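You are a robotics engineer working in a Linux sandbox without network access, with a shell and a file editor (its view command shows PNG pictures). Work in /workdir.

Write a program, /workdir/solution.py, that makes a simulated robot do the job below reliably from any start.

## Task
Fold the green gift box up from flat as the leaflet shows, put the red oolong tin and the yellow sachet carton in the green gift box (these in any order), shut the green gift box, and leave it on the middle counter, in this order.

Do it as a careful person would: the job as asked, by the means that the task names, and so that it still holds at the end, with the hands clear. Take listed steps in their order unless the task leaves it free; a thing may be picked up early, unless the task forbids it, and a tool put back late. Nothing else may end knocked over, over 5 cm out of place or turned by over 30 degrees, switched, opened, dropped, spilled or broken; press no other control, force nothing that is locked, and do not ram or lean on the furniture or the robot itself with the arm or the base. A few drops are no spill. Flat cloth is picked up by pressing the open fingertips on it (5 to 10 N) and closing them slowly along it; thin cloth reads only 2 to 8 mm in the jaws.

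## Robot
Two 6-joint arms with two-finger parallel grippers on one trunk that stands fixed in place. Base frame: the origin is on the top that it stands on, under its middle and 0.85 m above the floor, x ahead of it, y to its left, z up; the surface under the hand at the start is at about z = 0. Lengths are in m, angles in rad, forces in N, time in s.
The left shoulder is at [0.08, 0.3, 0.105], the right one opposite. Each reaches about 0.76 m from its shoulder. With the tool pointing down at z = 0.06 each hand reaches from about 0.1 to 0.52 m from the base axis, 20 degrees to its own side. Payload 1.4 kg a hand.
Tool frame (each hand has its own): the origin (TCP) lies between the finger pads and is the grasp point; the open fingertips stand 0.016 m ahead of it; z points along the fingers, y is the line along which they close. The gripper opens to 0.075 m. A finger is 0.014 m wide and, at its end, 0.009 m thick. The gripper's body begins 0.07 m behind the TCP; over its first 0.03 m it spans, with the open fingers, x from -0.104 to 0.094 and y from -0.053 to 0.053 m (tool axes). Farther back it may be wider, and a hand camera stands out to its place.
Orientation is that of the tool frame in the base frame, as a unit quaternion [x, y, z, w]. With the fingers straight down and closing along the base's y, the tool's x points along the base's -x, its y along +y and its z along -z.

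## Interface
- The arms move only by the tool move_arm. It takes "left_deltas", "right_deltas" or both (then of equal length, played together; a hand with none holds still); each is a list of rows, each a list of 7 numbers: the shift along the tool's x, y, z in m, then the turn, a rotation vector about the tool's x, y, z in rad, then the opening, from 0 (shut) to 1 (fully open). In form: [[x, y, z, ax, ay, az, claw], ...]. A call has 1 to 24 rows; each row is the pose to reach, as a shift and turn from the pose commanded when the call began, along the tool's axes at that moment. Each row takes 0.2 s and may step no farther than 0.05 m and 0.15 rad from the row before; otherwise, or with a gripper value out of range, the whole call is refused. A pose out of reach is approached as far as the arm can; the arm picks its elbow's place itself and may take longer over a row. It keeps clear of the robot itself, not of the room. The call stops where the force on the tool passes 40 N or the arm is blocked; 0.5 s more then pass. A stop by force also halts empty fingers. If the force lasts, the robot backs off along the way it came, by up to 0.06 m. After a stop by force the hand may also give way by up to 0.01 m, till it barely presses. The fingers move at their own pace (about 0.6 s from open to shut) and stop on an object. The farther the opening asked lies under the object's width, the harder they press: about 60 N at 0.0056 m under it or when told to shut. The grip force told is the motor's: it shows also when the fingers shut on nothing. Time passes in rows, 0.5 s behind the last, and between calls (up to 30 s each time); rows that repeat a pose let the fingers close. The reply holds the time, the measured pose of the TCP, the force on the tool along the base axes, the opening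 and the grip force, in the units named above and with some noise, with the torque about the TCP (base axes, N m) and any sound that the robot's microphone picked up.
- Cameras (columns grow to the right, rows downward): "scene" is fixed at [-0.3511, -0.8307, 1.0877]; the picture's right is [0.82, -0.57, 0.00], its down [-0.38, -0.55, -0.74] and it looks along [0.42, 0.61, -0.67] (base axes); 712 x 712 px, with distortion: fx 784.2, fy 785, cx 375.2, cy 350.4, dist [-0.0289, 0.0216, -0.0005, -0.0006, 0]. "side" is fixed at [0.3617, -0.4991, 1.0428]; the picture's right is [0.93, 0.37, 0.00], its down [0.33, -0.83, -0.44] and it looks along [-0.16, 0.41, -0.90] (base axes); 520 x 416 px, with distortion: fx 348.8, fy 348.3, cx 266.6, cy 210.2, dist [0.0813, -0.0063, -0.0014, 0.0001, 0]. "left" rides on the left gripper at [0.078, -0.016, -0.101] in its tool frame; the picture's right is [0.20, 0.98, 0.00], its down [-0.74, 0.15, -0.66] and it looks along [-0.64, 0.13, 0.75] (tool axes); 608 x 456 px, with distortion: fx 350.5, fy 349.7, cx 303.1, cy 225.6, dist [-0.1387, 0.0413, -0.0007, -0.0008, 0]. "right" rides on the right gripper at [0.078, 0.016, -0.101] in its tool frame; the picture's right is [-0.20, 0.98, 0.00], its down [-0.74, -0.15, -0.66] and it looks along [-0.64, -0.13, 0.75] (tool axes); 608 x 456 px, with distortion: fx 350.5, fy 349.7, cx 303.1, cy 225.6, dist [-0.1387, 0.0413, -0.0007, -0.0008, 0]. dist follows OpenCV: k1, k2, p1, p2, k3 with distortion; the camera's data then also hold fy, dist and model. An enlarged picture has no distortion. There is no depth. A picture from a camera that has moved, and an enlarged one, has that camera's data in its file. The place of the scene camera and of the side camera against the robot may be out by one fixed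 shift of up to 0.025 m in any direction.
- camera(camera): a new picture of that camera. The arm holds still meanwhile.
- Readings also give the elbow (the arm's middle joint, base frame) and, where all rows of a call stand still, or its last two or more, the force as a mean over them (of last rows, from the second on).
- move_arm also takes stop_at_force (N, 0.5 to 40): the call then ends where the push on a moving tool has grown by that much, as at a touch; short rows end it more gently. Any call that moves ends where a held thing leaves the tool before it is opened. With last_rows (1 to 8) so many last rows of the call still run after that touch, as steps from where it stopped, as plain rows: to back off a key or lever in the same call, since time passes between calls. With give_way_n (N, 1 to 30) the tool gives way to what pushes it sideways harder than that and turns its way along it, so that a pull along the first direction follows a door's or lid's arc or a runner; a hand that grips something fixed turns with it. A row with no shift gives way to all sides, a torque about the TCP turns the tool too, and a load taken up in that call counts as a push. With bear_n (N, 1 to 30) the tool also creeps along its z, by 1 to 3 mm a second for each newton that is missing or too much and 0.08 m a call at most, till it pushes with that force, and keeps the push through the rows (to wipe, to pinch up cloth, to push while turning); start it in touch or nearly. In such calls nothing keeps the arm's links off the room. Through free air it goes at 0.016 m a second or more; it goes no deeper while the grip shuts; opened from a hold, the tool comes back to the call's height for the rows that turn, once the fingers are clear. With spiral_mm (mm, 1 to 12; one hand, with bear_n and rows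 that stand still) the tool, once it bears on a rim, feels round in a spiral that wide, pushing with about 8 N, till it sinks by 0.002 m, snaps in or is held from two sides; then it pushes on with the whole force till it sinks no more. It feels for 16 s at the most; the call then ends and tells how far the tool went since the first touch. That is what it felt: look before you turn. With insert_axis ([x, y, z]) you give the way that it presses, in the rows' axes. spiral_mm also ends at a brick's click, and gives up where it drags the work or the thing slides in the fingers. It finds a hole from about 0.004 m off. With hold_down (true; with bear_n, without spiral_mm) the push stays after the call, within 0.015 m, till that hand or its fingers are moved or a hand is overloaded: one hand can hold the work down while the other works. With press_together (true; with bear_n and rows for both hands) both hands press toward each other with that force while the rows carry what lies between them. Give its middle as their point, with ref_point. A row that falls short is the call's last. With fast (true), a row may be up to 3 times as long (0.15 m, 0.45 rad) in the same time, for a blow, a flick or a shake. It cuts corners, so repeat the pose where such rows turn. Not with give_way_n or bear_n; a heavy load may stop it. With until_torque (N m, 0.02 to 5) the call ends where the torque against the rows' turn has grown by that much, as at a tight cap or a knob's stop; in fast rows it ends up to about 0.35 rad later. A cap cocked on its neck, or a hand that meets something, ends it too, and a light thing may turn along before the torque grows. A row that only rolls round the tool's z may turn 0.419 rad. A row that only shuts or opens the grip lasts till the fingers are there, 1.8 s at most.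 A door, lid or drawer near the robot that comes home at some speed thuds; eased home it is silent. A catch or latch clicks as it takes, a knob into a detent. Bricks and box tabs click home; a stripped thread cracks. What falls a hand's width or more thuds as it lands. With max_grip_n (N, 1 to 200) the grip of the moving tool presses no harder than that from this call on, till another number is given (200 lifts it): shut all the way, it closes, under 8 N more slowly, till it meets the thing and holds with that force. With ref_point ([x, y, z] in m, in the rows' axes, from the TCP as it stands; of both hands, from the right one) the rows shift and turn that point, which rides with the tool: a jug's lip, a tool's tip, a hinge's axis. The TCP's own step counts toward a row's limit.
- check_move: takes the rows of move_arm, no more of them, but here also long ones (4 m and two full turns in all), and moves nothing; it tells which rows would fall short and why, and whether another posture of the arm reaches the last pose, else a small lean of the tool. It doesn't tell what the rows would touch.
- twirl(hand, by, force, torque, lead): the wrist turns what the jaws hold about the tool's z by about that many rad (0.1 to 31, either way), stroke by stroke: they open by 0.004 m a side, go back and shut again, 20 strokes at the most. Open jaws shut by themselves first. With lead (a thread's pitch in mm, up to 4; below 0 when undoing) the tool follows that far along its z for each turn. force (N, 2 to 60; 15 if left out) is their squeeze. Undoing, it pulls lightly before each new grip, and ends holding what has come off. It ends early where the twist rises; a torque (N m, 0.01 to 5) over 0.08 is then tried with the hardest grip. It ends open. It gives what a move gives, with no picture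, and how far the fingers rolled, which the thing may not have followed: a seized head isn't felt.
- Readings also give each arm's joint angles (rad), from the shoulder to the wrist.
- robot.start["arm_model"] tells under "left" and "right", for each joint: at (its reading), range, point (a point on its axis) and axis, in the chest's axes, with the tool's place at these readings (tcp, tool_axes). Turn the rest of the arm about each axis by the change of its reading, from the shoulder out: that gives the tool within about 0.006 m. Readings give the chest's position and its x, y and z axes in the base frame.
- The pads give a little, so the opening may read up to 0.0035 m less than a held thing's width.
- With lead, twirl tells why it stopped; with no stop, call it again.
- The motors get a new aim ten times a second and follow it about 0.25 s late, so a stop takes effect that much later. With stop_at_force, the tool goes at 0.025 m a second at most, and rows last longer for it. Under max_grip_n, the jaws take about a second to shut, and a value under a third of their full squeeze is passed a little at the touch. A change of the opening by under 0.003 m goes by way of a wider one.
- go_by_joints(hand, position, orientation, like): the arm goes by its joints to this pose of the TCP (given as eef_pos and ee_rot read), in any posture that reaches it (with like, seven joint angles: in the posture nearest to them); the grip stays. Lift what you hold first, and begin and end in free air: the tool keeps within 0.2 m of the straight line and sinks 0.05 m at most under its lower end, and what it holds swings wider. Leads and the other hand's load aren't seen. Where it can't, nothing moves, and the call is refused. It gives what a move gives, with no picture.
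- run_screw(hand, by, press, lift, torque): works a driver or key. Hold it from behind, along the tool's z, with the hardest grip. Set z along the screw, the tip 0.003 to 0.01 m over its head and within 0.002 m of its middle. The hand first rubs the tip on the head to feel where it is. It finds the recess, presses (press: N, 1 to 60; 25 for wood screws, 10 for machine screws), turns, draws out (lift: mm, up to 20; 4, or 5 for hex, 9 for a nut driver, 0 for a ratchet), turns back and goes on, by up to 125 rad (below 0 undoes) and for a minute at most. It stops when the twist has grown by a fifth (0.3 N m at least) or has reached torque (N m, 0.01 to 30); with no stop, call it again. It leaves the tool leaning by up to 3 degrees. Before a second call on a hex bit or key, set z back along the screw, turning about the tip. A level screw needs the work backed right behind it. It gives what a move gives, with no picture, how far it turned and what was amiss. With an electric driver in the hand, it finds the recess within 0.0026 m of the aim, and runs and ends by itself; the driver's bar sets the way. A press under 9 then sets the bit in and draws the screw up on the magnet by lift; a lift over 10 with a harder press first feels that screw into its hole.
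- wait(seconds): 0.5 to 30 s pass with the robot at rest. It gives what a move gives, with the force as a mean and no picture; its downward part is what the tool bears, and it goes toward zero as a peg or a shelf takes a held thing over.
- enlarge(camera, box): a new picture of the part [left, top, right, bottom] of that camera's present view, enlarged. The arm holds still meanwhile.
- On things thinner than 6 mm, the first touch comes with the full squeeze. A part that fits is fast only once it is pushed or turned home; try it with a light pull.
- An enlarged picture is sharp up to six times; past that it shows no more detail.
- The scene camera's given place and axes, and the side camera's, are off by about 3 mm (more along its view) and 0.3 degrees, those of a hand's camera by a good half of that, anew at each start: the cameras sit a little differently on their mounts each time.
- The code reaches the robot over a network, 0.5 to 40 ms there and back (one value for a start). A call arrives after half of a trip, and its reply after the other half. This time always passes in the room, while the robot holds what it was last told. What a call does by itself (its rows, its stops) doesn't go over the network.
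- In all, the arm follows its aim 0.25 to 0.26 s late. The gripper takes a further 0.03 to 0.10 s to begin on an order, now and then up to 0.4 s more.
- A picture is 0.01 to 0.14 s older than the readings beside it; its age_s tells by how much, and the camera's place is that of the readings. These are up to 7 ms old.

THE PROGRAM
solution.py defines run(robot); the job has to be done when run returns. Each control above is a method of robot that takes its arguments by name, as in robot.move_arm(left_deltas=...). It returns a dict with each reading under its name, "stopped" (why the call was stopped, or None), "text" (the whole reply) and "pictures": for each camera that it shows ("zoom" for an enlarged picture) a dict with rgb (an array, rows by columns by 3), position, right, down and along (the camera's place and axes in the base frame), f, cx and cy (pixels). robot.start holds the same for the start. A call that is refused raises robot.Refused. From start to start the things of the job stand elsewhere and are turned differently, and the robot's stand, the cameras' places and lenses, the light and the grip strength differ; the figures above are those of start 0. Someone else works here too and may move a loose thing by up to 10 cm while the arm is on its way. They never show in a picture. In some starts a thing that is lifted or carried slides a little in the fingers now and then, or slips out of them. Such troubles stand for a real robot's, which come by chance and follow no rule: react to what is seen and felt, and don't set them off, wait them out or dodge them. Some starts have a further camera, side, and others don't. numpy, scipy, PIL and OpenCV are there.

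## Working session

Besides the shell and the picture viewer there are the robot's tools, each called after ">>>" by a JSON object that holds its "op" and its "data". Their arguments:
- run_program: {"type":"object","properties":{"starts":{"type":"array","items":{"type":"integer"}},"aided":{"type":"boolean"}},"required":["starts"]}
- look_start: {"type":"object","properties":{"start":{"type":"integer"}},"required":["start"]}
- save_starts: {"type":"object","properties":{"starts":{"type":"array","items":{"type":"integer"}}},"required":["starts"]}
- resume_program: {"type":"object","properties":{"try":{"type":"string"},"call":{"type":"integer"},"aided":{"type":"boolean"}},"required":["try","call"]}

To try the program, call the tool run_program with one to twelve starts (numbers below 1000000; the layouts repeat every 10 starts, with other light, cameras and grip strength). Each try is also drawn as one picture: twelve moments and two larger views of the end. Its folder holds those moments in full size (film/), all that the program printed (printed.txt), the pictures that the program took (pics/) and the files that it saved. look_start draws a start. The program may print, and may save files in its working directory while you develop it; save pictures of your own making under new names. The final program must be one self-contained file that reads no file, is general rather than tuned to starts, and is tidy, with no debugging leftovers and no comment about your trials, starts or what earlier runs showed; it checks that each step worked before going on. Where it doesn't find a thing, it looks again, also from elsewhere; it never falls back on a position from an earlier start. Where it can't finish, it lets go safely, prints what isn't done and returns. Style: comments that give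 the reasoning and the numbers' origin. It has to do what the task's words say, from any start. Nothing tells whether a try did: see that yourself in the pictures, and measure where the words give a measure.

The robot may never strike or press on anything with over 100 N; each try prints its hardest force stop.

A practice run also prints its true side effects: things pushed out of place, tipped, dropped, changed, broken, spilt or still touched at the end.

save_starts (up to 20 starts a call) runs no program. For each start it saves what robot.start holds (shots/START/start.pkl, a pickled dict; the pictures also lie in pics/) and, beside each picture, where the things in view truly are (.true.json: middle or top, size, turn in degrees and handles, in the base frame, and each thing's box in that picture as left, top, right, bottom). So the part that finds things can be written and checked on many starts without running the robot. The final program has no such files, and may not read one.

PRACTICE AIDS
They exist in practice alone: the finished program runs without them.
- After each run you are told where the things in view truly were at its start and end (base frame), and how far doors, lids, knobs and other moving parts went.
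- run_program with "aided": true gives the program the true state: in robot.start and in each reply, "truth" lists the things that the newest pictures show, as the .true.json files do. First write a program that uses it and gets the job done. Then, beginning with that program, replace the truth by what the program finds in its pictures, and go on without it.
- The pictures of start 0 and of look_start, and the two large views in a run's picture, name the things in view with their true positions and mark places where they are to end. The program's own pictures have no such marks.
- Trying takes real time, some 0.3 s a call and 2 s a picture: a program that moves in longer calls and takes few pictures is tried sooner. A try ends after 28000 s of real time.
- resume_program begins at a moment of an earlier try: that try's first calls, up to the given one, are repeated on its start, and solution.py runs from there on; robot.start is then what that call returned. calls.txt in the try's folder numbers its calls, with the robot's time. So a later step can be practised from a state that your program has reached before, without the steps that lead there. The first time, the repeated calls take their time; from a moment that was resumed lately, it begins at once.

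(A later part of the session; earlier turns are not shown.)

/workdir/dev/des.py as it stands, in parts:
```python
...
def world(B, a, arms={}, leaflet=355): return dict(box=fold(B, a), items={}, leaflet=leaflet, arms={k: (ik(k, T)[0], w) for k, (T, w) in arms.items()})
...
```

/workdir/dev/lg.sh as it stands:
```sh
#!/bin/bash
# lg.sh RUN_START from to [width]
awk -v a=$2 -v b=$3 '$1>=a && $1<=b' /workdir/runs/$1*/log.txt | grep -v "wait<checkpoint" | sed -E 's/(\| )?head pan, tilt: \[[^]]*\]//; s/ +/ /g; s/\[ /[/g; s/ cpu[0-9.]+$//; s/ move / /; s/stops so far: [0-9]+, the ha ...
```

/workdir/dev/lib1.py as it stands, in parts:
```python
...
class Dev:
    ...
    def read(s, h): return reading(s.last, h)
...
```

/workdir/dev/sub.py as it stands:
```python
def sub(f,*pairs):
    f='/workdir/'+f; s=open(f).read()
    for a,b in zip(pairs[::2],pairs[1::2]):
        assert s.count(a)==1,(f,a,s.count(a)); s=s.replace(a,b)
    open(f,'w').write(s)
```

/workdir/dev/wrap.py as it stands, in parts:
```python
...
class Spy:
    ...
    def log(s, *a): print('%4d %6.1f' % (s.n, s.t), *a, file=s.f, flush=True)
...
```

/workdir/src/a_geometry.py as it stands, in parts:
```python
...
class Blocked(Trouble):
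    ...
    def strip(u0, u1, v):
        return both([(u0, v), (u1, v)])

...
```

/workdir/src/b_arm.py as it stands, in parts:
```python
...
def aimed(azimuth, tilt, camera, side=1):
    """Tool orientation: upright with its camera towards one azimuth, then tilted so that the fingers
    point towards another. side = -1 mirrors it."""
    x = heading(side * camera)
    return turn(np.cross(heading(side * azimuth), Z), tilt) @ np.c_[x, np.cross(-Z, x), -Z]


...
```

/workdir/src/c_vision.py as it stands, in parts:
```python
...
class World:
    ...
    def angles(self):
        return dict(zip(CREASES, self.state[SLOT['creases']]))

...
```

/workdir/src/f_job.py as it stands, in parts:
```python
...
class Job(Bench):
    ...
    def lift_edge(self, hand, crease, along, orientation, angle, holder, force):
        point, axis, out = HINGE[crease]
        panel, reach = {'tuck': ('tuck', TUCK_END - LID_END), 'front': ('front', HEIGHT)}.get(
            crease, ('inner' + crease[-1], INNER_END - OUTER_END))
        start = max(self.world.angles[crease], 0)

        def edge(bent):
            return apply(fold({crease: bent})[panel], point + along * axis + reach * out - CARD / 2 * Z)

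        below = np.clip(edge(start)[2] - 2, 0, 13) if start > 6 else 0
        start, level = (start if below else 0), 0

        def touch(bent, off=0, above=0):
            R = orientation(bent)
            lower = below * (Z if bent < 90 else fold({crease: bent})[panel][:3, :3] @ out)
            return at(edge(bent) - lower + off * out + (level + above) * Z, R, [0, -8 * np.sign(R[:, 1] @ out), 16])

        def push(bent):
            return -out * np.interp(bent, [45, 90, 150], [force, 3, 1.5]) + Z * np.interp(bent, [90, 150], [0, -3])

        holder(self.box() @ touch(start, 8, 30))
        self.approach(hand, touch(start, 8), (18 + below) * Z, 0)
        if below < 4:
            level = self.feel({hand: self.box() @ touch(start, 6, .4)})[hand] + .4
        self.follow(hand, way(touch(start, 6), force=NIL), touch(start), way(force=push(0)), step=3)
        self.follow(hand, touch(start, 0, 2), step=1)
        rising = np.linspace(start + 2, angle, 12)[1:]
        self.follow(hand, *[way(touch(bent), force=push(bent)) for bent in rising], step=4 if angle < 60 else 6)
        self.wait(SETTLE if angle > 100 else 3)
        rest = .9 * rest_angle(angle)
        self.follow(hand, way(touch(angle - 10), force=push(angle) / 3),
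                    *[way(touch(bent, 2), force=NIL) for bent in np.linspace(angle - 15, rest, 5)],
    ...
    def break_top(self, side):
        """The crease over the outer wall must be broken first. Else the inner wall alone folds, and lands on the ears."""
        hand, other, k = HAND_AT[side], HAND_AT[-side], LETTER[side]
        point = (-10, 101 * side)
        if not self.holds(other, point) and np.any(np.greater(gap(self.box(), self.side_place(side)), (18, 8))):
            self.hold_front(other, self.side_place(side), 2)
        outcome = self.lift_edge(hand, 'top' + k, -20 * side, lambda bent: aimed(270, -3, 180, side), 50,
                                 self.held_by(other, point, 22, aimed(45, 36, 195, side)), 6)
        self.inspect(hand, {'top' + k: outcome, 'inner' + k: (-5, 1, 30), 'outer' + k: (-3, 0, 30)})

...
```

```bash
cd /workdir; dev/lg.sh 090_start135 182 335 200 | cut -c1-190; echo; dev/lg.sh 091_start138 464 505 220
```

```text
 183 356.4 ====== fold_back cpu 2
 184 359.7 travel<park<fold_back l11 F[1 0 2] w0.2 g45 
 185 363.9 travel<approach<pinch<fold_back r18 F[4 0 1] w29.4 g0 
 187 363.9 U[scri] fit 0.92 box [228.4 52. -4. ] err [0.4 -0. 0. ] F 80 B 83 tuck 50 feL -5 feR -6
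 188 364.9 approach<pinch<fold_back r1 F[6 0 1] w29.4 g0 
 189 366.4 pinch<fold_back r5 F[0 -2 3] w29.4 g0 
 190 368.0 shut_on_card<pinch<fold_back r5 F[0 -1 0] w1.7 g59 {B79}
 191 371.9 fold_back r17 F[0 1 7] w1.7 g59 {box249,64,3^1 B136}
 192 371.9 U[sc] fit 0.88 box [250.1 64.4 4.1] err [1.1 0.4 1.1] TILT1 F 80 B 137 tuck 50 feL -5 feR -6
 193 374.5 travel<approach<fold_back l8 F[4 0 0] w0.2 g45 {box252,63,2^1}
 195 374.5 U[scle] fit 0.87 box [253.4 63.4 2.5] err [1.4 0.4 0.5] TILT1 F 80 B 137 tuck 50 feL -5 feR -6
 196 375.6 approach<fold_back l1 F[-5 2 -2] w0.2 g45 
 197 378.0 fold_back l9 F[6 0 5] w0.2 g46 
 198 380.1 withdraw<release<fold_back r8 F[0 2 0] w27.7 g0 
 199 381.8 fold_back l6 F[5 6 22] w0.2 g45 {B143 beL-12 beR-12}
 200 388.3 wait wait<fold_back {B148 beL-28 beR-28}
 201 392.4 fold_back l17 F[0 0 -3] w0.2 g45 {box249,62,4 beL-12 beR-12}
 202 397.8 travel<park<fold_back r24 F[-5 0 -2] w27.7 g0 {F76 B88}
 203 398.7 travel<park<fold_back r2 F[-6 1 -2] w27.7 g0 
 204 403.3 face<inspect<fold_back l18 F[1 0 2] w0.2 g45 
 206 403.3 U[scle] fit 0.85 box [250. 61.5 3.9] err [1. -0.5 -0.1] F 82(76) B 89 tuck 50 feL -5 beL -13 feR -5 beR -13
 207 407.4 face<inspect<fold_back l15 F[3 -3 1] w0.2 g45 
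 209 407.4 U[sclele] fit 0.93 box [250.6 62. 3.8] err [1.6 -0. -0.2] F 76 B 89 tuck 50 feL -6 beL -12 feR -6 beR -13
 210 409.0 ====== break_top 1 cpu 6
 211 414.6 travel<park<hold_front<break_top l24 F[-5 -1 -2] w0.2 g45 
 212 420.0 travel<approach<pinch<hold_front<break_top r22 F[1 0 3] w27.7 g0 
 214 420.0 U[scri] fit 0.88 box [250.3 61.9 3.9] err [1.3 -0.1 -0.1] F 75 B 89 tuck 50 feL -5 beL -12 iL 3(0) feR -6 beR -13
 215 421.5 approach<pinch<hold_front<break_top r1 F[-2 -4 -2] w27.7 g0 
 216 422.8 pinch<hold_front<break_top r4 F[2 -1 3] w27.7 g0 
 217 424.3 shut_on_card<pinch<hold_front<break_top r5 F[1 0 1] w2.3 g58 
 218 426.9 hold_front<break_top r10 F[-2 -2 1] w2.2 g59 {box246,-37,0 F88}
 219 426.9 U[sc] fit 0.93 box [247. -36.4 -0.4] err [1. 0.6 -0.4] F 88 B 87 tuck 50 feL -6 beL -12 feR -6 beR -12
 220 429.3 withdraw<release<holder<lift_edge<break_top r8 F[-2 1 -3] w28.5 g0 {F83}
 221 431.1 travel<holder<lift_edge<break_top l6 F[4 -1 -1] w0.2 g45 
 222 438.6 travel<approach<pin<holder<lift_edge<break_top r24 F[0 0 2] w0.3 g41 
 223 441.1 travel<approach<pin<holder<lift_edge<break_top r10 F[-2 -2 1] w0.3 g42 
 225 441.1 U[scri] fit 0.89 box [247. -37.8 -0.8] err [1. -0.8 -0.8] F 84 B 87 tuck 50 feL -8 beL -12 feR -6 beR -11
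 226 442.3 approach<pin<holder<lift_edge<break_top r1 F[2 5 0] w0.3 g41 
 227 444.2 feel<pin<holder<lift_edge<break_top r7 F[1 -1 4] w0.3 g41 
 228 445.4 pin<holder<lift_edge<break_top r3 F[3 5 12] w0.3 g41 
 229 446.1 travel<approach<lift_edge<break_top l1 F[0 0 2] w0.2 g46 
 231 446.1 U[scle] fit 0.92 box [246.5 -37.1 -0.5] err [0.5 -0.1 0.5] F 84 B 87 tuck 50 feL -8 beL -12 feR -6 beR -12
 232 447.2 approach<lift_edge<break_top l1 F[3 -2 0] w0.2 g46 
 233 449.3 feel<lift_edge<break_top l8 F[1 2 18] w0.2 g45 
 234 451.3 lift_edge<break_top l7 F[2 4 2] w0.2 g45 
 235 452.2 lift_edge<break_top l2 F[-1 4 -4] w0.2 g45 
 236 457.1 lift_edge<break_top l22 F[-3 3 -1] w0.2 g45 
 237 460.6 wait wait<lift_edge<break_top 
 238 463.6 lift_edge<break_top l12 F[1 0 -3] w0.2 g46 
 240 463.6 U[scle] fit 0.90 box [246.1 -37.6 -0.4] err [0.1 0.4 -0.4] F 84 B 86 tuck 50 feL -8 beL -12 tL 4 feR -6 beR -12
 241 467.6 face<inspect<break_top l9 F[1 -2 3] w0.2 g46 
 243 467.6 U[sclele] fit 0.91 box [246.2 -38.2 -0.3] err [0.2 -0.2 -0.3] F 84 B 87 tuck 50 feL -8 beL -12 tL 4 feR -6 beR -11
 244 474.2 face<inspect<break_top l24 F[2 0 2] w0.2 g45 
 246 474.2 U[sclelele] fit 0.90 box [245.9 -38.7 -0.2] err [-0.1 0.3 -0.2] F 84 B 87 tuck 50 feL -8 beL -12 tL 9(1) iL -4(1) feR -7 beR -11 iR 4(1)
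 247 476.2 ====== break_top 1 cpu 15
 248 480.1 travel<approach<lift_edge<break_top l14 F[-1 2 1] w0.2 g45 
 250 480.1 U[scle] fit 0.91 box [246.5 -37.9 -0.3] err [0.5 1.1 -0.3] F 84 B 87 tuck 50 feL -8 beL -11 tL 7(1) iL -5(1) feR -7 beR -11 iR 3
 251 481.4 approach<lift_edge<break_top l1 F[-4 1 0] w0.2 g45 
 252 484.7 lift_edge<break_top l14 F[-1 2 0] w0.2 g45 
 253 485.7 lift_edge<break_top l2 F[1 1 -3] w0.2 g45 
 254 490.6 lift_edge<break_top l22 F[-3 4 -1] w0.2 g45 
 255 494.1 wait wait<lift_edge<break_top 
 256 497.1 lift_edge<break_top l12 F[-1 0 -2] w0.2 g45 
 258 497.1 U[scle] fit 0.90 box [246.3 -37.9 -0.3] err [0.3 1.1 -0.3] F 84 B 87 tuck 50 feL -8 beL -11 oL -3(0) tL 5(1) feR -7 beR -12
 259 500.6 face<inspect<break_top l7 F[1 -2 1] w0.2 g45 
 261 500.6 U[sclele] fit 0.89 box [246.4 -38.4 -0.2] err [0.4 0.6 -0.2] F 84 B 87 tuck 50 feL -8 beL -11 tL 8(1) iL -5(1) feR -7 beR -11 iR 4(1)
 262 505.7 face<inspect<break_top l14 F[2 1 2] w0.2 g46 
 264 505.7 U[sclelele] fit 0.91 box [246.3 -38.5 -0.3] err [0.3 0.5 -0.3] F 83 B 87 tuck 50 feL -8 beL -11 tL 11(1!) iL -7(1) feR -7 beR -11 iR 4(1)
 265 507.8 ====== break_top 1 cpu 21
 266 511.9 travel<approach<lift_edge<break_top l15 F[0 0 2] w0.2 g45 
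 268 511.9 U[scle] fit 0.91 box [246.5 -38.4 -0.3] err [0.5 0.6 -0.3] F 83 B 87 tuck 50 feL -8 beL -11 tL 10(1!) iL -8(1!) feR -7 beR -11 iR 4(1)
 269 513.2 approach<lift_edge<break_top l1 F[-4 1 0] w0.2 g45 
 270 516.7 lift_edge<break_top l15 F[3 0 1] w0.2 g46 
 271 517.6 lift_edge<break_top l2 F[0 0 -2] w0.2 g45 
 272 520.6 lift_edge<break_top l12 F[-2 3 -2] w0.2 g45 
 273 524.1 wait wait<lift_edge<break_top 
 274 527.1 lift_edge<break_top l12 F[1 0 -3] w0.2 g46 
 276 527.1 U[scle] fit 0.92 box [246.1 -38.4 -0.3] err [0.1 0.6 -0.3] F 83 B 86 tuck 50 feL -8 beL -10 tL 6(1) feR -7 beR -12 iR 3
 277 530.9 face<inspect<break_top l8 F[0 -2 3] w0.2 g45 
 279 530.9 U[sclele] fit 0.92 box [246.3 -38.3 -0.2] err [0.3 0.7 -0.2] F 83 B 87 tuck 50 feL -8 beL -10 tL 8(1) iL -4(1) feR -7 beR -11 iR 4(1)
 280 532.6 ====== break_top 1 cpu 25
 281 535.6 travel<approach<lift_edge<break_top l8 F[-3 1 1] w0.2 g46 
 283 535.6 U[scle] fit 0.91 box [246. -38.9 -0.3] err [-0. 0.1 -0.3] F 83 B 87 tuck 50 feL -8 beL -10 tL 8(1) iL -4(1) feR -7 beR -12 iR 4(1)
 284 536.9 approach<lift_edge<break_top l1 F[-3 3 0] w0.2 g46 
 285 540.2 lift_edge<break_top l14 F[1 -1 -1] w0.2 g45 
 286 541.1 lift_edge<break_top l2 F[1 0 -3] w0.2 g45 
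 287 546.1 lift_edge<break_top l22 F[-3 5 -2] w0.2 g45 
 288 549.6 wait wait<lift_edge<break_top 
 289 552.6 lift_edge<break_top l12 F[0 -1 -3] w0.2 g45 
 291 552.6 U[scle] fit 0.89 box [246.3 -38. -0.3] err [0.3 1. -0.3] F 83 B 87 tuck 50 feL -8 beL -10 oL -3(0) tL 7(1) feR -7 beR -12 iR 4
 292 556.6 face<inspect<break_top l9 F[0 -2 2] w0.2 g45 
 294 556.6 U[sclele] fit 0.91 box [246.3 -38.7 -0.2] err [0.3 0.3 -0.2] F 83 B 87 tuck 50 feL -8 beL -10 tL 8(1) iL -5(1) feR -7 beR -11 iR 4(1)
 295 561.9 face<inspect<break_top l15 F[1 -1 2] w0.2 g45 
 297 561.9 U[sclelele] fit 0.91 box [246.1 -38.9 -0.2] err [0.1 0.1 -0.2] F 82 B 87 tuck 50 feL -7 beL -10 tL 10(1!) iL -6(1) feR -7 beR -11 iR 5(1)
 298 563.9 ====== break_top 1 cpu 31
 299 568.4 travel<approach<lift_edge<break_top l16 F[1 1 2] w0.2 g45 
 301 568.4 U[scle] fit 0.92 box [246.2 -38.9 -0.3] err [0.2 0.1 -0.3] F 82 B 86 tuck 50 feL -7 beL -10 tL 9(1!) iL -6(1) feR -7 beR -11 iR 4(1)
 302 569.7 approach<lift_edge<break_top l1 F[-4 2 -1] w0.2 g45 
 303 573.2 lift_edge<break_top l15 F[-1 2 0] w0.2 g45 
 304 574.1 lift_edge<break_top l2 F[2 0 -2] w0.2 g45 
 305 577.1 lift_edge<break_top l12 F[-4 3 -2] w0.2 g45 {box245,-40,0}
 306 580.6 wait wait<lift_edge<break_top 
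 307 583.6 lift_edge<break_top l12 F[0 0 -3] w0.2 g45 
 309 583.6 U[scle] fit 0.91 box [245.9 -39. -0.3] err [0.9 1. -0.3] F 82 B 86 tuck 50 feL -7 beL -10 tL 5(1) feR -7 beR -12 iR 4(1)
 310 587.4 face<inspect<break_top l7 F[1 -1 2] w0.2 g45 
 312 587.4 U[sclele] fit 0.92 box [245.9 -39.3 -0.2] err [0.9 0.7 -0.2] F 82 B 87 tuck 50 feL -7 beL -10 tL 6(1) feR -7 beR -11 iR 5(1)
 313 589.2 ====== break_top 1 cpu 35
 314 592.3 travel<approach<lift_edge<break_top l9 F[0 -1 2] w0.2 g46 
 316 592.3 U[scle] fit 0.90 box [245.9 -39.7 -0.4] err [0.9 0.3 -0.4] F 82 B 86 tuck 50 feL -7 beL -10 tL 6(1) feR -7 beR -11 iR 5(1)
 317 593.6 approach<lift_edge<break_top l1 F[-3 1 0] w0.2 g45 
 318 595.8 feel<lift_edge<break_top l8 F[3 -1 12] w0.2 g45 
 319 597.5 lift_edge<break_top l6 F[1 4 -1] w0.2 g45 
 320 598.4 lift_edge<break_top l2 F[-1 7 -3] w0.2 g46 
 321 603.4 lift_edge<break_top l22 F[-2 7 1] w0.2 g45 {tL20 iL40}
 322 606.9 wait wait<lift_edge<break_top 
 323 609.9 lift_edge<break_top l12 F[-1 -2 -3] w0.2 g45 {tL6 iL18}
 325 609.9 U[scle] fit 0.89 box [246.4 -38.8 -0.1] err [0.4 1.2 -0.1] F 82 B 87 tuck 50 feL -7 beL -10 oL -4(0) tL 25(6!) iL 3(18!) feR -7 beR -12 iR 4(1)
 326 616.1 face<inspect<break_top l23 F[0 -1 -4] w0.2 g45 
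 328 616.1 U[sclele] fit 0.90 box [246. -39.1 -0.1] err [0. 0.9 -0.1] F 83 B 86 tuck 50 feL -6 beL -10 oL -3(0) tL 25(6!) iL 1(18!) feR -7 beR -12 iR 4(1)
 329 618.6 face<inspect<break_top l6 F[0 0 2] w0.2 g46 
 331 618.6 U[sclelele] fit 0.91 box [245.9 -39.1 0. ] err [-0.1 0.9 0. ] F 82 B 87 tuck 50 feL -6 beL -10 oL -4(0) tL 26(6!) iL 1(18!) feR -5 beR -12 iR 4(1)
 332 620.5 ====== fold_ear 1 back cpu 39
 332 620.5 END ['the box is not folded up', 'the tin is not in the box', 'the carton is not in the box', 'the lid is not shut']

 465 886.8 ====== seat_tab -1 cpu 3
 466 889.6 travel<park<hold_front<seat_tab r11 F[-5 1 -2] w55.8 g0 
 467 895.5 travel<approach<pinch<hold_front<seat_tab l23 F[1 -2 2] w28.3 g0 
 469 895.5 U[scle] fit 0.84 box [236.9 43.1 0.6] err [2.9 1.1 -0.4] F 86 B 85 tuck 41 feL 89 beL 89 oL 92 tL 83 iL 96 feR 89 beR 89 oR 90 tR 83 iR 96
 470 896.8 approach<pinch<hold_front<seat_tab l1 F[2 -3 2] w28.3 g0 
 471 898.2 pinch<hold_front<seat_tab l4 F[1 1 2] w28.3 g0 
 472 899.7 shut_on_card<pinch<hold_front<seat_tab l5 F[2 -2 0] w2.4 g57 {box236,42,0^3}
 473 901.2 hold_front<seat_tab l5 F[2 0 6] w2.4 g57 {box230,39,1}
 474 901.2 U[sc] fit 0.83 box [232.8 40.7 0.5] err [2.8 1.7 -0.5] F 87 B 86 tuck 41 feL 89 beL 89 oL 90 tL 83 iL 96 feR 89 beR 89 oR 90 tR 83 iR 96
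 475 906.1 travel<approach<press_wall<seat_tab r16 F[3 2 2] w0.0 g44 
 477 906.1 U[scri] fit 0.85 box [232.6 42.5 0.8] err [2.6 3.5 -0.2] F 87 B 85 tuck 40 feL 89 beL 89 oL 90 tL 83 iL 96 feR 89 beR 89 oR 89 tR 83 iR 96
 478 907.3 approach<press_wall<seat_tab r1 F[-2 -3 -3] w0.0 g44 
 479 911.0 press_wall<seat_tab r16 F[2 4 12] w0.0 g43 {tR92 iR87}
 480 912.8 withdraw<seat_tab r6 F[1 -1 -4] w0.0 g44 
 482 912.8 U[scri] fit 0.83 box [231.9 39.3 0.5] err [2.9 0.3 -0.5] F 87 B 86 tuck 41 feL 89 beL 89 oL 90 tL 83 iL 96 feR 89 beR 89 oR 89 tR 83(92!) iR 96(87!)
 483 914.4 ====== seat_tab -1 cpu 7
 484 915.1 travel<approach<press_wall<seat_tab r1 F[-2 -3 -2] w0.0 g43 
 486 915.1 U[scri] fit 0.84 box [232.1 41.3 0.7] err [3.1 2.3 -0.3] F 88 B 85 tuck 40 feL 89 beL 89 oL 90 tL 83 iL 96 feR 89 beR 89 oR 89 tR 83(92!) iR 96(87!)
 487 916.3 approach<press_wall<seat_tab r1 F[-2 -4 -2] w0.0 g43 
 488 920.0 press_wall<seat_tab r16 F[4 4 12] w0.0 g43 
 489 921.8 withdraw<seat_tab r6 F[2 -1 -4] w0.0 g44 
 491 921.8 U[scri] fit 0.82 box [231.8 38.8 0.5] err [2.8 -0.2 -0.5] F 86 B 86 tuck 41 feL 89 beL 89 oL 90 tL 83 iL 96 feR 89 beR 89 oR 89 tR 83(92!) iR 96(87!)
 492 923.3 ====== seat_tab -1 cpu 8
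 493 924.0 travel<approach<press_wall<seat_tab r1 F[-2 -3 -2] w0.0 g44 
 495 924.0 U[scri] fit 0.89 box [231.9 41.5 0.6] err [2.9 2.5 -0.4] F 87 B 85 tuck 41 feL 89 beL 89 oL 90 tL 83 iL 96 feR 89 beR 89 oR 89 tR 83(92!) iR 96(87!)
 496 925.3 approach<press_wall<seat_tab r1 F[-2 -2 -1] w0.0 g44 
 497 929.0 press_wall<seat_tab r16 F[4 3 12] w0.0 g44 
 498 930.8 withdraw<seat_tab r6 F[1 0 -3] w0.0 g43 
 500 930.8 U[scri] fit 0.83 box [231.5 39. 0.4] err [2.5 -0. -0.6] F 86 B 86 tuck 41 feL 89 beL 89 oL 90 tL 83 iL 96 feR 89 beR 89 oR 90 tR 83(93!) iR 96(87!)
 501 932.2 ====== pack carton cpu 9
 501 932.2 END ['the tin is not in the box', 'the carton is not in the box', 'the lid is not shut']
```

```bash
cd /workdir; python3 - <<'P'
import glob,re
for d in sorted(glob.glob('runs/08[5679]_*')+glob.glob('runs/090*')):
    L=open(d+'/log.txt').read().split('======'); out=[]
    for s in L:
        if s.startswith(' break_top'):
            ls=[l for l in s.split('\n') if re.search(r' move lift_edge<break_top',l)]
            fe=[re.search(r'F\[(.*?)\]',l).group(1).split()[2] for l in s.split('\n') if 'move feel<lift_edge' in l]
            if len(ls)<4: out.append('X'); continue
            fy=[abs(int(re.search(r'F\[(.*?)\]',l).group(1).split()[1])) for l in ls[:3]]
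            g=lambda l:' '.join(re.findall(r'\b[ti][LR]-?\d+|box\S+',l.split('{')[-1])) if '{' in l else ''
            out.append('%s f%s %s [%s]>[%s]'%(s[11:13].strip(),''.join(fe),fy,g(ls[2]),g(ls[-1])))
    print(d[5:],' | '.join(out))
P
grep -n "OUTER_END\|TOP_END" src/a_geometry.py | head -4; uptime
```

```text
085_start100 1 f19 [3, 4, 7] [box245,-40,0 tL39 iL15]>[tL18 iL0]
085_start101 1 f18 [7, 4, 8] [tL40 iL15]>[tL18 iL0]
085_start102 1 f13 [3, 6, 6] [tL40 iL15]>[tL19 iL0]
085_start103 1 f17 [5, 5, 7] [tL41 iL15]>[tL19 iL0]
085_start104 1 f13 [7, 4, 7] [tL40 iL15]>[tL19 iL0]
085_start105 X | 1 f14 [2, 4, 7] [tL39 iL17]>[tL19 iL5]
085_start106 1 f18 [6, 5, 8] [tL41 iL15]>[tL20 iL1] | -1 f12 [7, 6, 7] [tR42 iR15]>[tR21 iR1]
085_start107 1 f11 [7, 5, 6] [tL41 iL15]>[tL19 iL0]
085_start108 1 f22 [7, 4, 9] [tL31 iL23]>[tL13 iL9]
085_start109 1 f18 [7, 6, 7] [tL42 iL14]>[tL20 iL0]
086_start110 1 f12 [2, 3, 6] [tL39 iL15]>[tL18 iL0] | -1 f13 [2, 4, 6] [tR40 iR15]>[tR19 iR0]
086_start111 1 f16 [3, 5, 7] [tL41 iL15]>[tL19 iL0] | -1 f13 [5, 6, 7] [tR41 iR15]>[tR19 iR0]
086_start112 1 f17 [6, 4, 7] [tL40 iL15]>[tL19 iL1] | -1 f14 [2, 7, 7] [tR40 iR15]>[tR19 iR1]
086_start113 1 f15 [5, 6, 7] [tL39 iL15]>[tL18 iL0] | -1 f12 [8, 3, 6] [tR39 iR15]>[tR18 iR-0]
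086_start114 1 f13 [4, 8, 7] [tL22 iL35]>[tL7 iL14] | -1 f12 [1, 3, 7] [tR35 iR19]>[tR14 iR6]
086_start115 1 f12 [4, 4, 7] [tL39 iL15]>[tL18 iL0] | -1 f17 [4, 6, 6] [tR42 iR15]>[tR20 iR1]
086_start116 1 f11 [4, 5, 5] [tL42 iL15]>[tL20 iL0] | -1 f7 [7, 4, 5] [tR44 iR14]>[tR22 iR1]
086_start117 1 f13 [3, 4, 6] [tL41 iL15]>[tL19 iL0] | -1 f14 [4, 5, 7] [tR41 iR15]>[tR19 iR0]
086_start118 
086_start119 1 f21 [9, 3, 7] [tL41 iL15]>[tL20 iL0]
087_start120 1 f18 [2, 4, 8] [tL41 iL15]>[tL19 iL0] | -1 f9 [8, 3, 6] [tR43 iR15]>[tR21 iR1]
087_start121 1 f21 [4, 5, 8] [tL40 iL15]>[tL19 iL4] | -1 f15 [7, 5, 7] [tR42 iR15]>[tR20 iR3]
087_start122 1 f15 [8, 6, 6] [tL18 iL40]>[tL5 iL18] | -1 f16 [5, 6, 6] [tR41 iR14]>[tR20 iR1]
087_start123 1 f17 [6, 5, 7] [tL40 iL15]>[tL19 iL0] | -1 f16 [2, 4, 6] [box235,39,0 tR41 iR15]>[tR20 iR0]
087_start124 1 f11 [7, 4, 7] [tL39 iL15]>[tL18 iL0] | -1 f15 [2, 6, 7] [tR42 iR14]>[tR20 iR1]
087_start125 1 f16 [6, 5, 8] [tL38 iL16]>[tL17 iL4] | -1 f21 [6, 3, 7] [tR40 iR15]>[tR18 iR0]
087_start126 1 f14 [2, 6, 6] [box241,-35,0^1 tL41 iL15]>[tL20 iL0] | -1 f9 [4, 2, 8] [tR40 iR15]>[tR19 iR0]
087_start127 1 f13 [4, 5, 8] [tL40 iL15]>[tL19 iL0] | -1 f12 [7, 4, 7] [tR41 iR15]>[tR20 iR1]
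087_start128 1 f18 [8, 7, 7] [tL43 iL15]>[tL21 iL1] | -1 f8 [6, 6, 7] [tR42 iR15]>[tR20 iR1]
087_start129 1 f19 [8, 6, 7] [tL40 iL15]>[tL19 iL0] | -1 f20 [5, 6, 7] [tR41 iR15]>[tR19 iR0]
089_start130 1 f16 [8, 4, 8] [tL40 iL15]>[tL18 iL3] | -1 f14 [3, 6, 7] [tR41 iR15]>[tR20 iR1]
089_start131 1 f12 [3, 4, 9] [tL36 iL19]>[tL16 iL7] | -1 f15 [6, 9, 8] [tR40 iR15]>[tR19 iR0]
089_start132 1 f14 [7, 4, 8] [tL41 iL15]>[tL20 iL1] | -1 f14 [3, 3, 6] [tR40 iR15]>[tR19 iR0]
089_start133 1 f17 [6, 3, 8] [tL41 iL15]>[tL19 iL0] | -1 f15 [3, 4, 7] [tR42 iR15]>[tR20 iR0]
089_start134 1 f13 [6, 4, 7] [tL41 iL15]>[tL19 iL0] | -1 f9 [5, 4, 7] [tR38 iR15]>[tR17 iR-0]
089_start135 1 f21 [4, 6, 8] [tL38 iL15]>[tL18 iL0]
089_start136 1 f15 [3, 5, 7] [tL42 iL15]>[tL20 iL0] | -1 f20 [2, 4, 7] [tR41 iR15]>[tR20 iR1]
089_start137 
089_start138 X | 1 f15 [5, 3, 6] [tL40 iL15]>[tL19 iL0] | -1 f16 [4, 3, 7] [tR43 iR15]>[tR21 iR1]
089_start139 X | 1 f13 [5, 4, 6] [tL42 iL15]>[tL20 iL0] | X | -1 f10 [2, 8, 8] [box244,37,-1 tR40 iR15]>[tR18 iR0]
090_start135 1 f18 [4, 4, 3] []>[] | 1 f [2, 1, 4] []>[] | 1 f [0, 0, 3] []>[] | 1 f [1, 0, 5] []>[] | 1 f [2, 0, 3] [box245,-40,0}]>[] | 1 f12 [4, 7, 7] [tL20 iL40]>[tL6 iL18]
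128:OUTER_END, TOP_END, INNER_END = 144.3, 151.0, 209.5
144:    outer = [(-52, HALF_WIDTH), (-52, OUTER_END), (52, OUTER_END), (52, HALF_WIDTH)]
145:    top = [(-48.5, OUTER_END), (-48.5, TOP_END), (48.5, TOP_END), (48.5, OUTER_END)]
146:    inner = [(-48.2, TOP_END), (-45, INNER_END), (-10, INNER_END), (-8, 212.5), (8, 212.5), (10, INNER_END),
 00:40:30 up  8:07,  0 users,  load average: 0.26, 0.17, 0.06
```

```bash
cd /workdir; python3 - <<'P'
exec(open('dev/sub.py').read())
sub('src/f_job.py',"""        start = max(self.world.angles[crease], 0)
""","""        start, level = (self.world.angles[crease] if angle > 60 else 0), 0
""","""        below = np.clip(edge(start)[2] - 2, 0, 13) if start > 6 else 0
        start, level = (start if below else 0), 0
""","""        below = np.clip(edge(start)[2] - 2, 0, 13)
""","        if below < 4:\n","        if not start:\n",
"aimed(45, 36, 195, side)), 6)","aimed(45, 36, 195, side)), min(5 + self.tries['break_top', side], 9))")
P
grep -h -E "move press_wall<seat_tab" runs/08*/log.txt /dev/null | cut -c1-170 | head -30; echo; grep -E "heard: click" runs/08[79]*/log.txt | sed -E 's/runs.|log.txt//g; s/ +/ /g' | cut -c1-140 | head -50
```

```text
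 358  592.6 move press_wall<seat_tab l16 F[ 2 -2 14] w0.0 g40 heard: click {box252,-39,0^3 tL82 iL98}
 515  826.7 move press_wall<seat_tab r16 F[1 3 3] w0.0 g43 heard: click {box245,-12,-9^42 tR93 iR88}
 512  939.3 move press_wall<seat_tab r16 F[ 4  1 14] w0.1 g37 heard: click {box254,35,2^4 tR82 iR97}
 469  893.0 move press_wall<seat_tab r16 F[ 0 -2  0] w0.1 g44 heard: click {box253,-17,-22^69 tR92 iR87}

087_start120/: 318 559.6 move roll_side l7 F[ 2 -4 12] w9.8 g10 heard: click {tL85 iL95}
087_start120/: 454 773.0 move roll_side r7 F[1 0 9] w9.6 g5 heard: click {box261,45,1^2 beR89 tR94 iR87}
087_start121/: 339 594.6 move roll_side l7 F[ 1 -2 10] w10.1 g9 heard: click {tL87 iL94}
087_start121/: 470 810.4 move roll_side r7 F[1 1 8] w9.6 g5 heard: click {tR90 iR91}
087_start122/: 358 592.6 move press_wall<seat_tab l16 F[ 2 -2 14] w0.0 g40 heard: click {box252,-39,0^3 tL82 iL98}
087_start122/: 483 791.0 move roll_side r7 F[0 0 6] w9.4 g5 heard: click {box247,47,1^2 tR89 iR91}
087_start123/: 347 571.2 move roll_side l7 F[ 2 -2 6] w10.3 g5 heard: click {tL87 iL93}
087_start123/: 478 778.4 move roll_side r7 F[2 2 8] w9.7 g5 heard: click {box238,45,1^2 tR92 iR88}
087_start124/: 329 574.7 move roll_side l7 F[ 2 -4 12] w9.5 g10 heard: click {tL90 iL91}
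087_start124/: 463 778.9 move roll_side r7 F[ 2 1 12] w9.6 g9 heard: click {tR86 iR94}
087_start125/: 357 589.6 move roll_side l7 F[ 2 -3 13] w9.7 g11 heard: click {tL84 iL96}
087_start125/: 515 826.7 move press_wall<seat_tab r16 F[1 3 3] w0.0 g43 heard: click {box245,-12,-9^42 tR93 iR88}
087_start126/: 406 693.8 move roll_side l7 F[ 1 -2 9] w9.6 g5 heard: click {tL89 iL92}
087_start126/: 539 906.0 move roll_side r7 F[2 2 8] w9.7 g5 heard: click {box247,55,1^2 tR94 iR86}
087_start127/: 331 570.6 move roll_side l7 F[ 2 -2 8] w10.0 g7 heard: click {tL84 iL96}
087_start127/: 460 773.1 move roll_side r7 F[ 0 -3 10] w9.6 g4 heard: click {box250,43,2^1 tR92 iR89}
087_start128/: 371 631.3 move roll_side l7 F[ 1 -1 9] w9.7 g6 heard: click {tL95 iL86}
087_start128/: 503 851.8 move roll_side r7 F[0 2 5] w9.8 g7 heard: click {box232,47,2 tR93 iR88}
087_start129/: 349 585.6 move roll_side l7 F[ 2 -4 9] w9.8 g7 heard: click {tL85 iL95}
087_start129/: 484 798.1 move roll_side r7 F[1 1 6] w9.6 g6 heard: click {box247,44,1^2 tR90 iR90}
089_start130/: 283 546.9 move roll_side l7 F[ 1 -2 13] w9.8 g11 heard: click {tL84 iL96}
089_start130/: 421 781.7 move roll_side r7 F[1 1 9] w9.4 g8 heard: click {box246,36,1^1 tR80 iR100}
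089_start131/: 294 557.8 move roll_side l7 F[ 2 -2 7] w9.6 g6 heard: click {tL86 iL94}
089_start131/: 409 765.9 move roll_side r7 F[2 1 8] w9.8 g6 heard: click {box249,45,1^2 tR84 iR96}
089_start132/: 295 547.1 move roll_side l7 F[2 0 8] w9.7 g6 heard: click {tL89 iL91}
089_start132/: 411 752.1 move roll_side r7 F[ 0 -2 6] w9.7 g5 heard: click {box254,49,1^1 tR92 iR89}
089_start133/: 290 565.1 move roll_side l7 F[ 1 -3 10] w10.1 g9 heard: click {tL84 iL97}
089_start133/: 407 780.2 move roll_side r7 F[ 1 2 11] w9.5 g4 heard: click {box246,38,1^1 tR86 iR95}
089_start134/: 378 702.1 move roll_side l7 F[ 2 -3 8] w9.6 g6 heard: click {tL85 iL95}
089_start134/: 512 939.3 move press_wall<seat_tab r16 F[ 4 1 14] w0.1 g37 heard: click {box254,35,2^4 tR82 iR97}
089_start136/: 298 572.1 move roll_side l7 F[ 1 -1 8] w10.1 g7 heard: click {tL86 iL95}
089_start136/: 413 778.0 move roll_side r7 F[0 1 7] w9.6 g4 heard: click {box246,45,1^2 tR87 iR93}
089_start138/: 320 625.4 move roll_side l7 F[ 3 -3 8] w10.0 g5 heard: click {tL86 iL94}
089_start138/: 469 893.0 move press_wall<seat_tab r16 F[ 0 -2 0] w0.1 g44 heard: click {box253,-17,-22^69 tR92 iR87}
089_start139/: 351 655.9 move roll_side l7 F[ 1 -2 12] w9.7 g7 heard: click {tL88 iL93}
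089_start139/: 508 942.1 move roll_side r7 F[ 2 2 11] w9.5 g8 heard: click {box259,53,0^3 tR87 iR93}
```

```bash
cd /workdir; grep -n "heard" runs/091_start138/log.txt runs/091_start138/calls.txt | head; sed -n 460,470p runs/091_start138/calls.txt | cut -c1-200; dev/lg.sh 087_start125 500 522 200; dev/lg.sh 089_start134 497 516 200; ls -la --time-style=full-iso runs/090_start135/{ck_183.pkl,log.txt} runs/091_start138/{ck_465.pkl,log.txt}
```

```text
460 880.4 s enlarge
461 883.5 s move_arm
462 883.5 s camera
463 883.7 s enlarge
464 885.4 s wait
465 886.8 s wait
466 889.6 s move_arm
467 895.5 s move_arm
468 895.5 s camera
469 895.7 s enlarge
470 896.8 s move_arm
 500 806.6 U[scsiri] fit 0.78 box [244.8 33.3 1.1] err [3.8 -3.7 -0.9] F 87 B 87 tuck 41 feL 89 beL 89 oL 90 tL 83 iL 96 feR 81(89!) beR 81(89) oR 90 tR 84(80) iR 105(100)
 501 809.5 face<inspect<roll_side r6 F[-3 -1 -4] w55.6 g0 
 504 809.5 U[scsiriri] fit 0.84 box [244.9 34.1 1.4] err [3.9 -2.9 -0.6] F 87 B 87 tuck 41 feL 89 beL 89 oL 92 tL 83 iL 96 feR 81(89!) beR 81(89) oR 89 tR 82 iR 107(100)
 505 813.2 face<inspect<roll_side r7 F[1 1 2] w55.6 g0 
 508 813.2 U[scsiririri] fit 0.85 box [245.2 33.9 1.4] err [4.2 -3.1 -0.6] F 88 B 87 tuck 41 feL 89 beL 89 oL 92 tL 83 iL 96 feR 81(89!) beR 81(89) oR 89 tR 79 iR 110(100!)
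 509 816.0 ====== seat_tab -1 cpu 110
 510 821.6 travel<approach<press_wall<seat_tab r22 F[0 0 2] w0.0 g43 
 513 821.6 U[scsiri] fit 0.83 box [245.2 34.2 1.3] err [4.2 -2.8 -0.7] F 87 B 87 tuck 41 feL 89 beL 89 oL 92 tL 83 iL 96 feR 89 beR 89 oR 90 tR 83(80) iR 96(100)
 514 822.9 approach<press_wall<seat_tab r1 F[-3 -4 -3] w0.0 g44 
 515 826.7 press_wall<seat_tab r16 F[1 3 3] w0.0 g43 heard: click {box245,-12,-9^42 tR93 iR88}
 516 829.0 withdraw<release<seat_tab r9 F[1 0 -3] w0.0 g44 {box242,-29,-13}
 519 829.0 U[scsiri] fit 0.51 box [249.9 -12. -12.8] err [8.9 18. -0.8] F 87 B 89 tuck 41 feL 89 beL 89 oL 90 tL 83 iL 96 feR 89 beR 89 wR 5(1) oR 90 tR 83(92!) iR 96(88!)
 521 829.0 U[scsiri] fit 0.88 box [244.2 -33.8 -12.4] err [4.2 -3.8 -0.4] F 87 B 87 tuck 39 feL 89 beL 89 oL 90 tL 83 iL 96 feR 89 beR 89 oR 90 tR 83(92!) iR 96(88!)
 522 832.2 ====== pack carton cpu 114
 497 918.6 roll_side r6 F[0 1 -3] w55.6 g0 
 498 920.5 face<inspect<roll_side r6 F[0 3 2] w55.6 g0 
 500 920.5 U[scri] fit 0.88 box [245.9 34.4 1.8] err [-9.1 -1.6 -0.2] F 86 B 85 tuck 40 feL 89 beL 89 oL 90 tL 83 iL 96 feR 84(89) beR 78(89!) oR 89 tR 83(78) iR 96(101)
 501 923.3 face<inspect<roll_side r6 F[-4 -2 -3] w55.6 g0 
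 503 923.3 U[scriri] fit 0.89 box [246.1 34.3 1.7] err [-8.9 -1.7 -0.3] F 87 B 85 tuck 40 feL 89 beL 89 oL 91 tL 83 iL 96 feR 84(89) beR 78(89!) oR 89 tR 83(78) iR 96(101)
 504 926.5 face<inspect<roll_side r7 F[0 0 2] w55.6 g0 
 506 926.5 U[scririri] fit 0.91 box [246. 33.9 1.7] err [-9. -2.1 -0.3] F 88 B 85 tuck 40 feL 89 beL 89 oL 92 tL 83 iL 96 feR 84(89) beR 78(89!) oR 89 tR 83(78) iR 96(101)
 507 928.9 ====== seat_tab -1 cpu 100
 508 934.3 travel<approach<press_wall<seat_tab r21 F[2 3 2] w0.1 g38 
 510 934.3 U[scri] fit 0.86 box [246.4 33.9 2. ] err [-8.6 -2.1 0. ] F 88 B 85 tuck 40 feL 89 beL 89 oL 91 tL 83 iL 96 feR 89 beR 89 oR 90 tR 83(78) iR 96(101)
 511 935.5 approach<press_wall<seat_tab r1 F[-2 0 2] w0.1 g38 
 512 939.3 press_wall<seat_tab r16 F[4 1 14] w0.1 g37 heard: click {box254,35,2^4 tR82 iR97}
 513 941.0 withdraw<release<seat_tab r6 F[1 0 -4] w0.1 g38 {box254,35,2}
 515 941.0 U[scri] fit 0.91 box [245.7 33.4 2.1] err [-8.3 -1.6 0.1] F 88 B 85 tuck 40 feL 89 beL 89 oL 91 tL 83 iL 96 feR 89 beR 89 oR 90 tR 83 iR 96
 516 942.5 ====== pack carton cpu 102
-rw-r--r-- 1 agent agent 1469515 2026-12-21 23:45:45.081697407 +0000 runs/090_start135/ck_183.pkl
-rw-r--r-- 1 agent agent   11626 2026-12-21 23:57:30.495477223 +0000 runs/090_start135/log.txt
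-rw-r--r-- 1 agent agent 1472720 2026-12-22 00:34:14.216010868 +0000 runs/091_start138/ck_465.pkl
-rw-r--r-- 1 agent agent    3213 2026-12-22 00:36:39.127540482 +0000 runs/091_start138/log.txt
```

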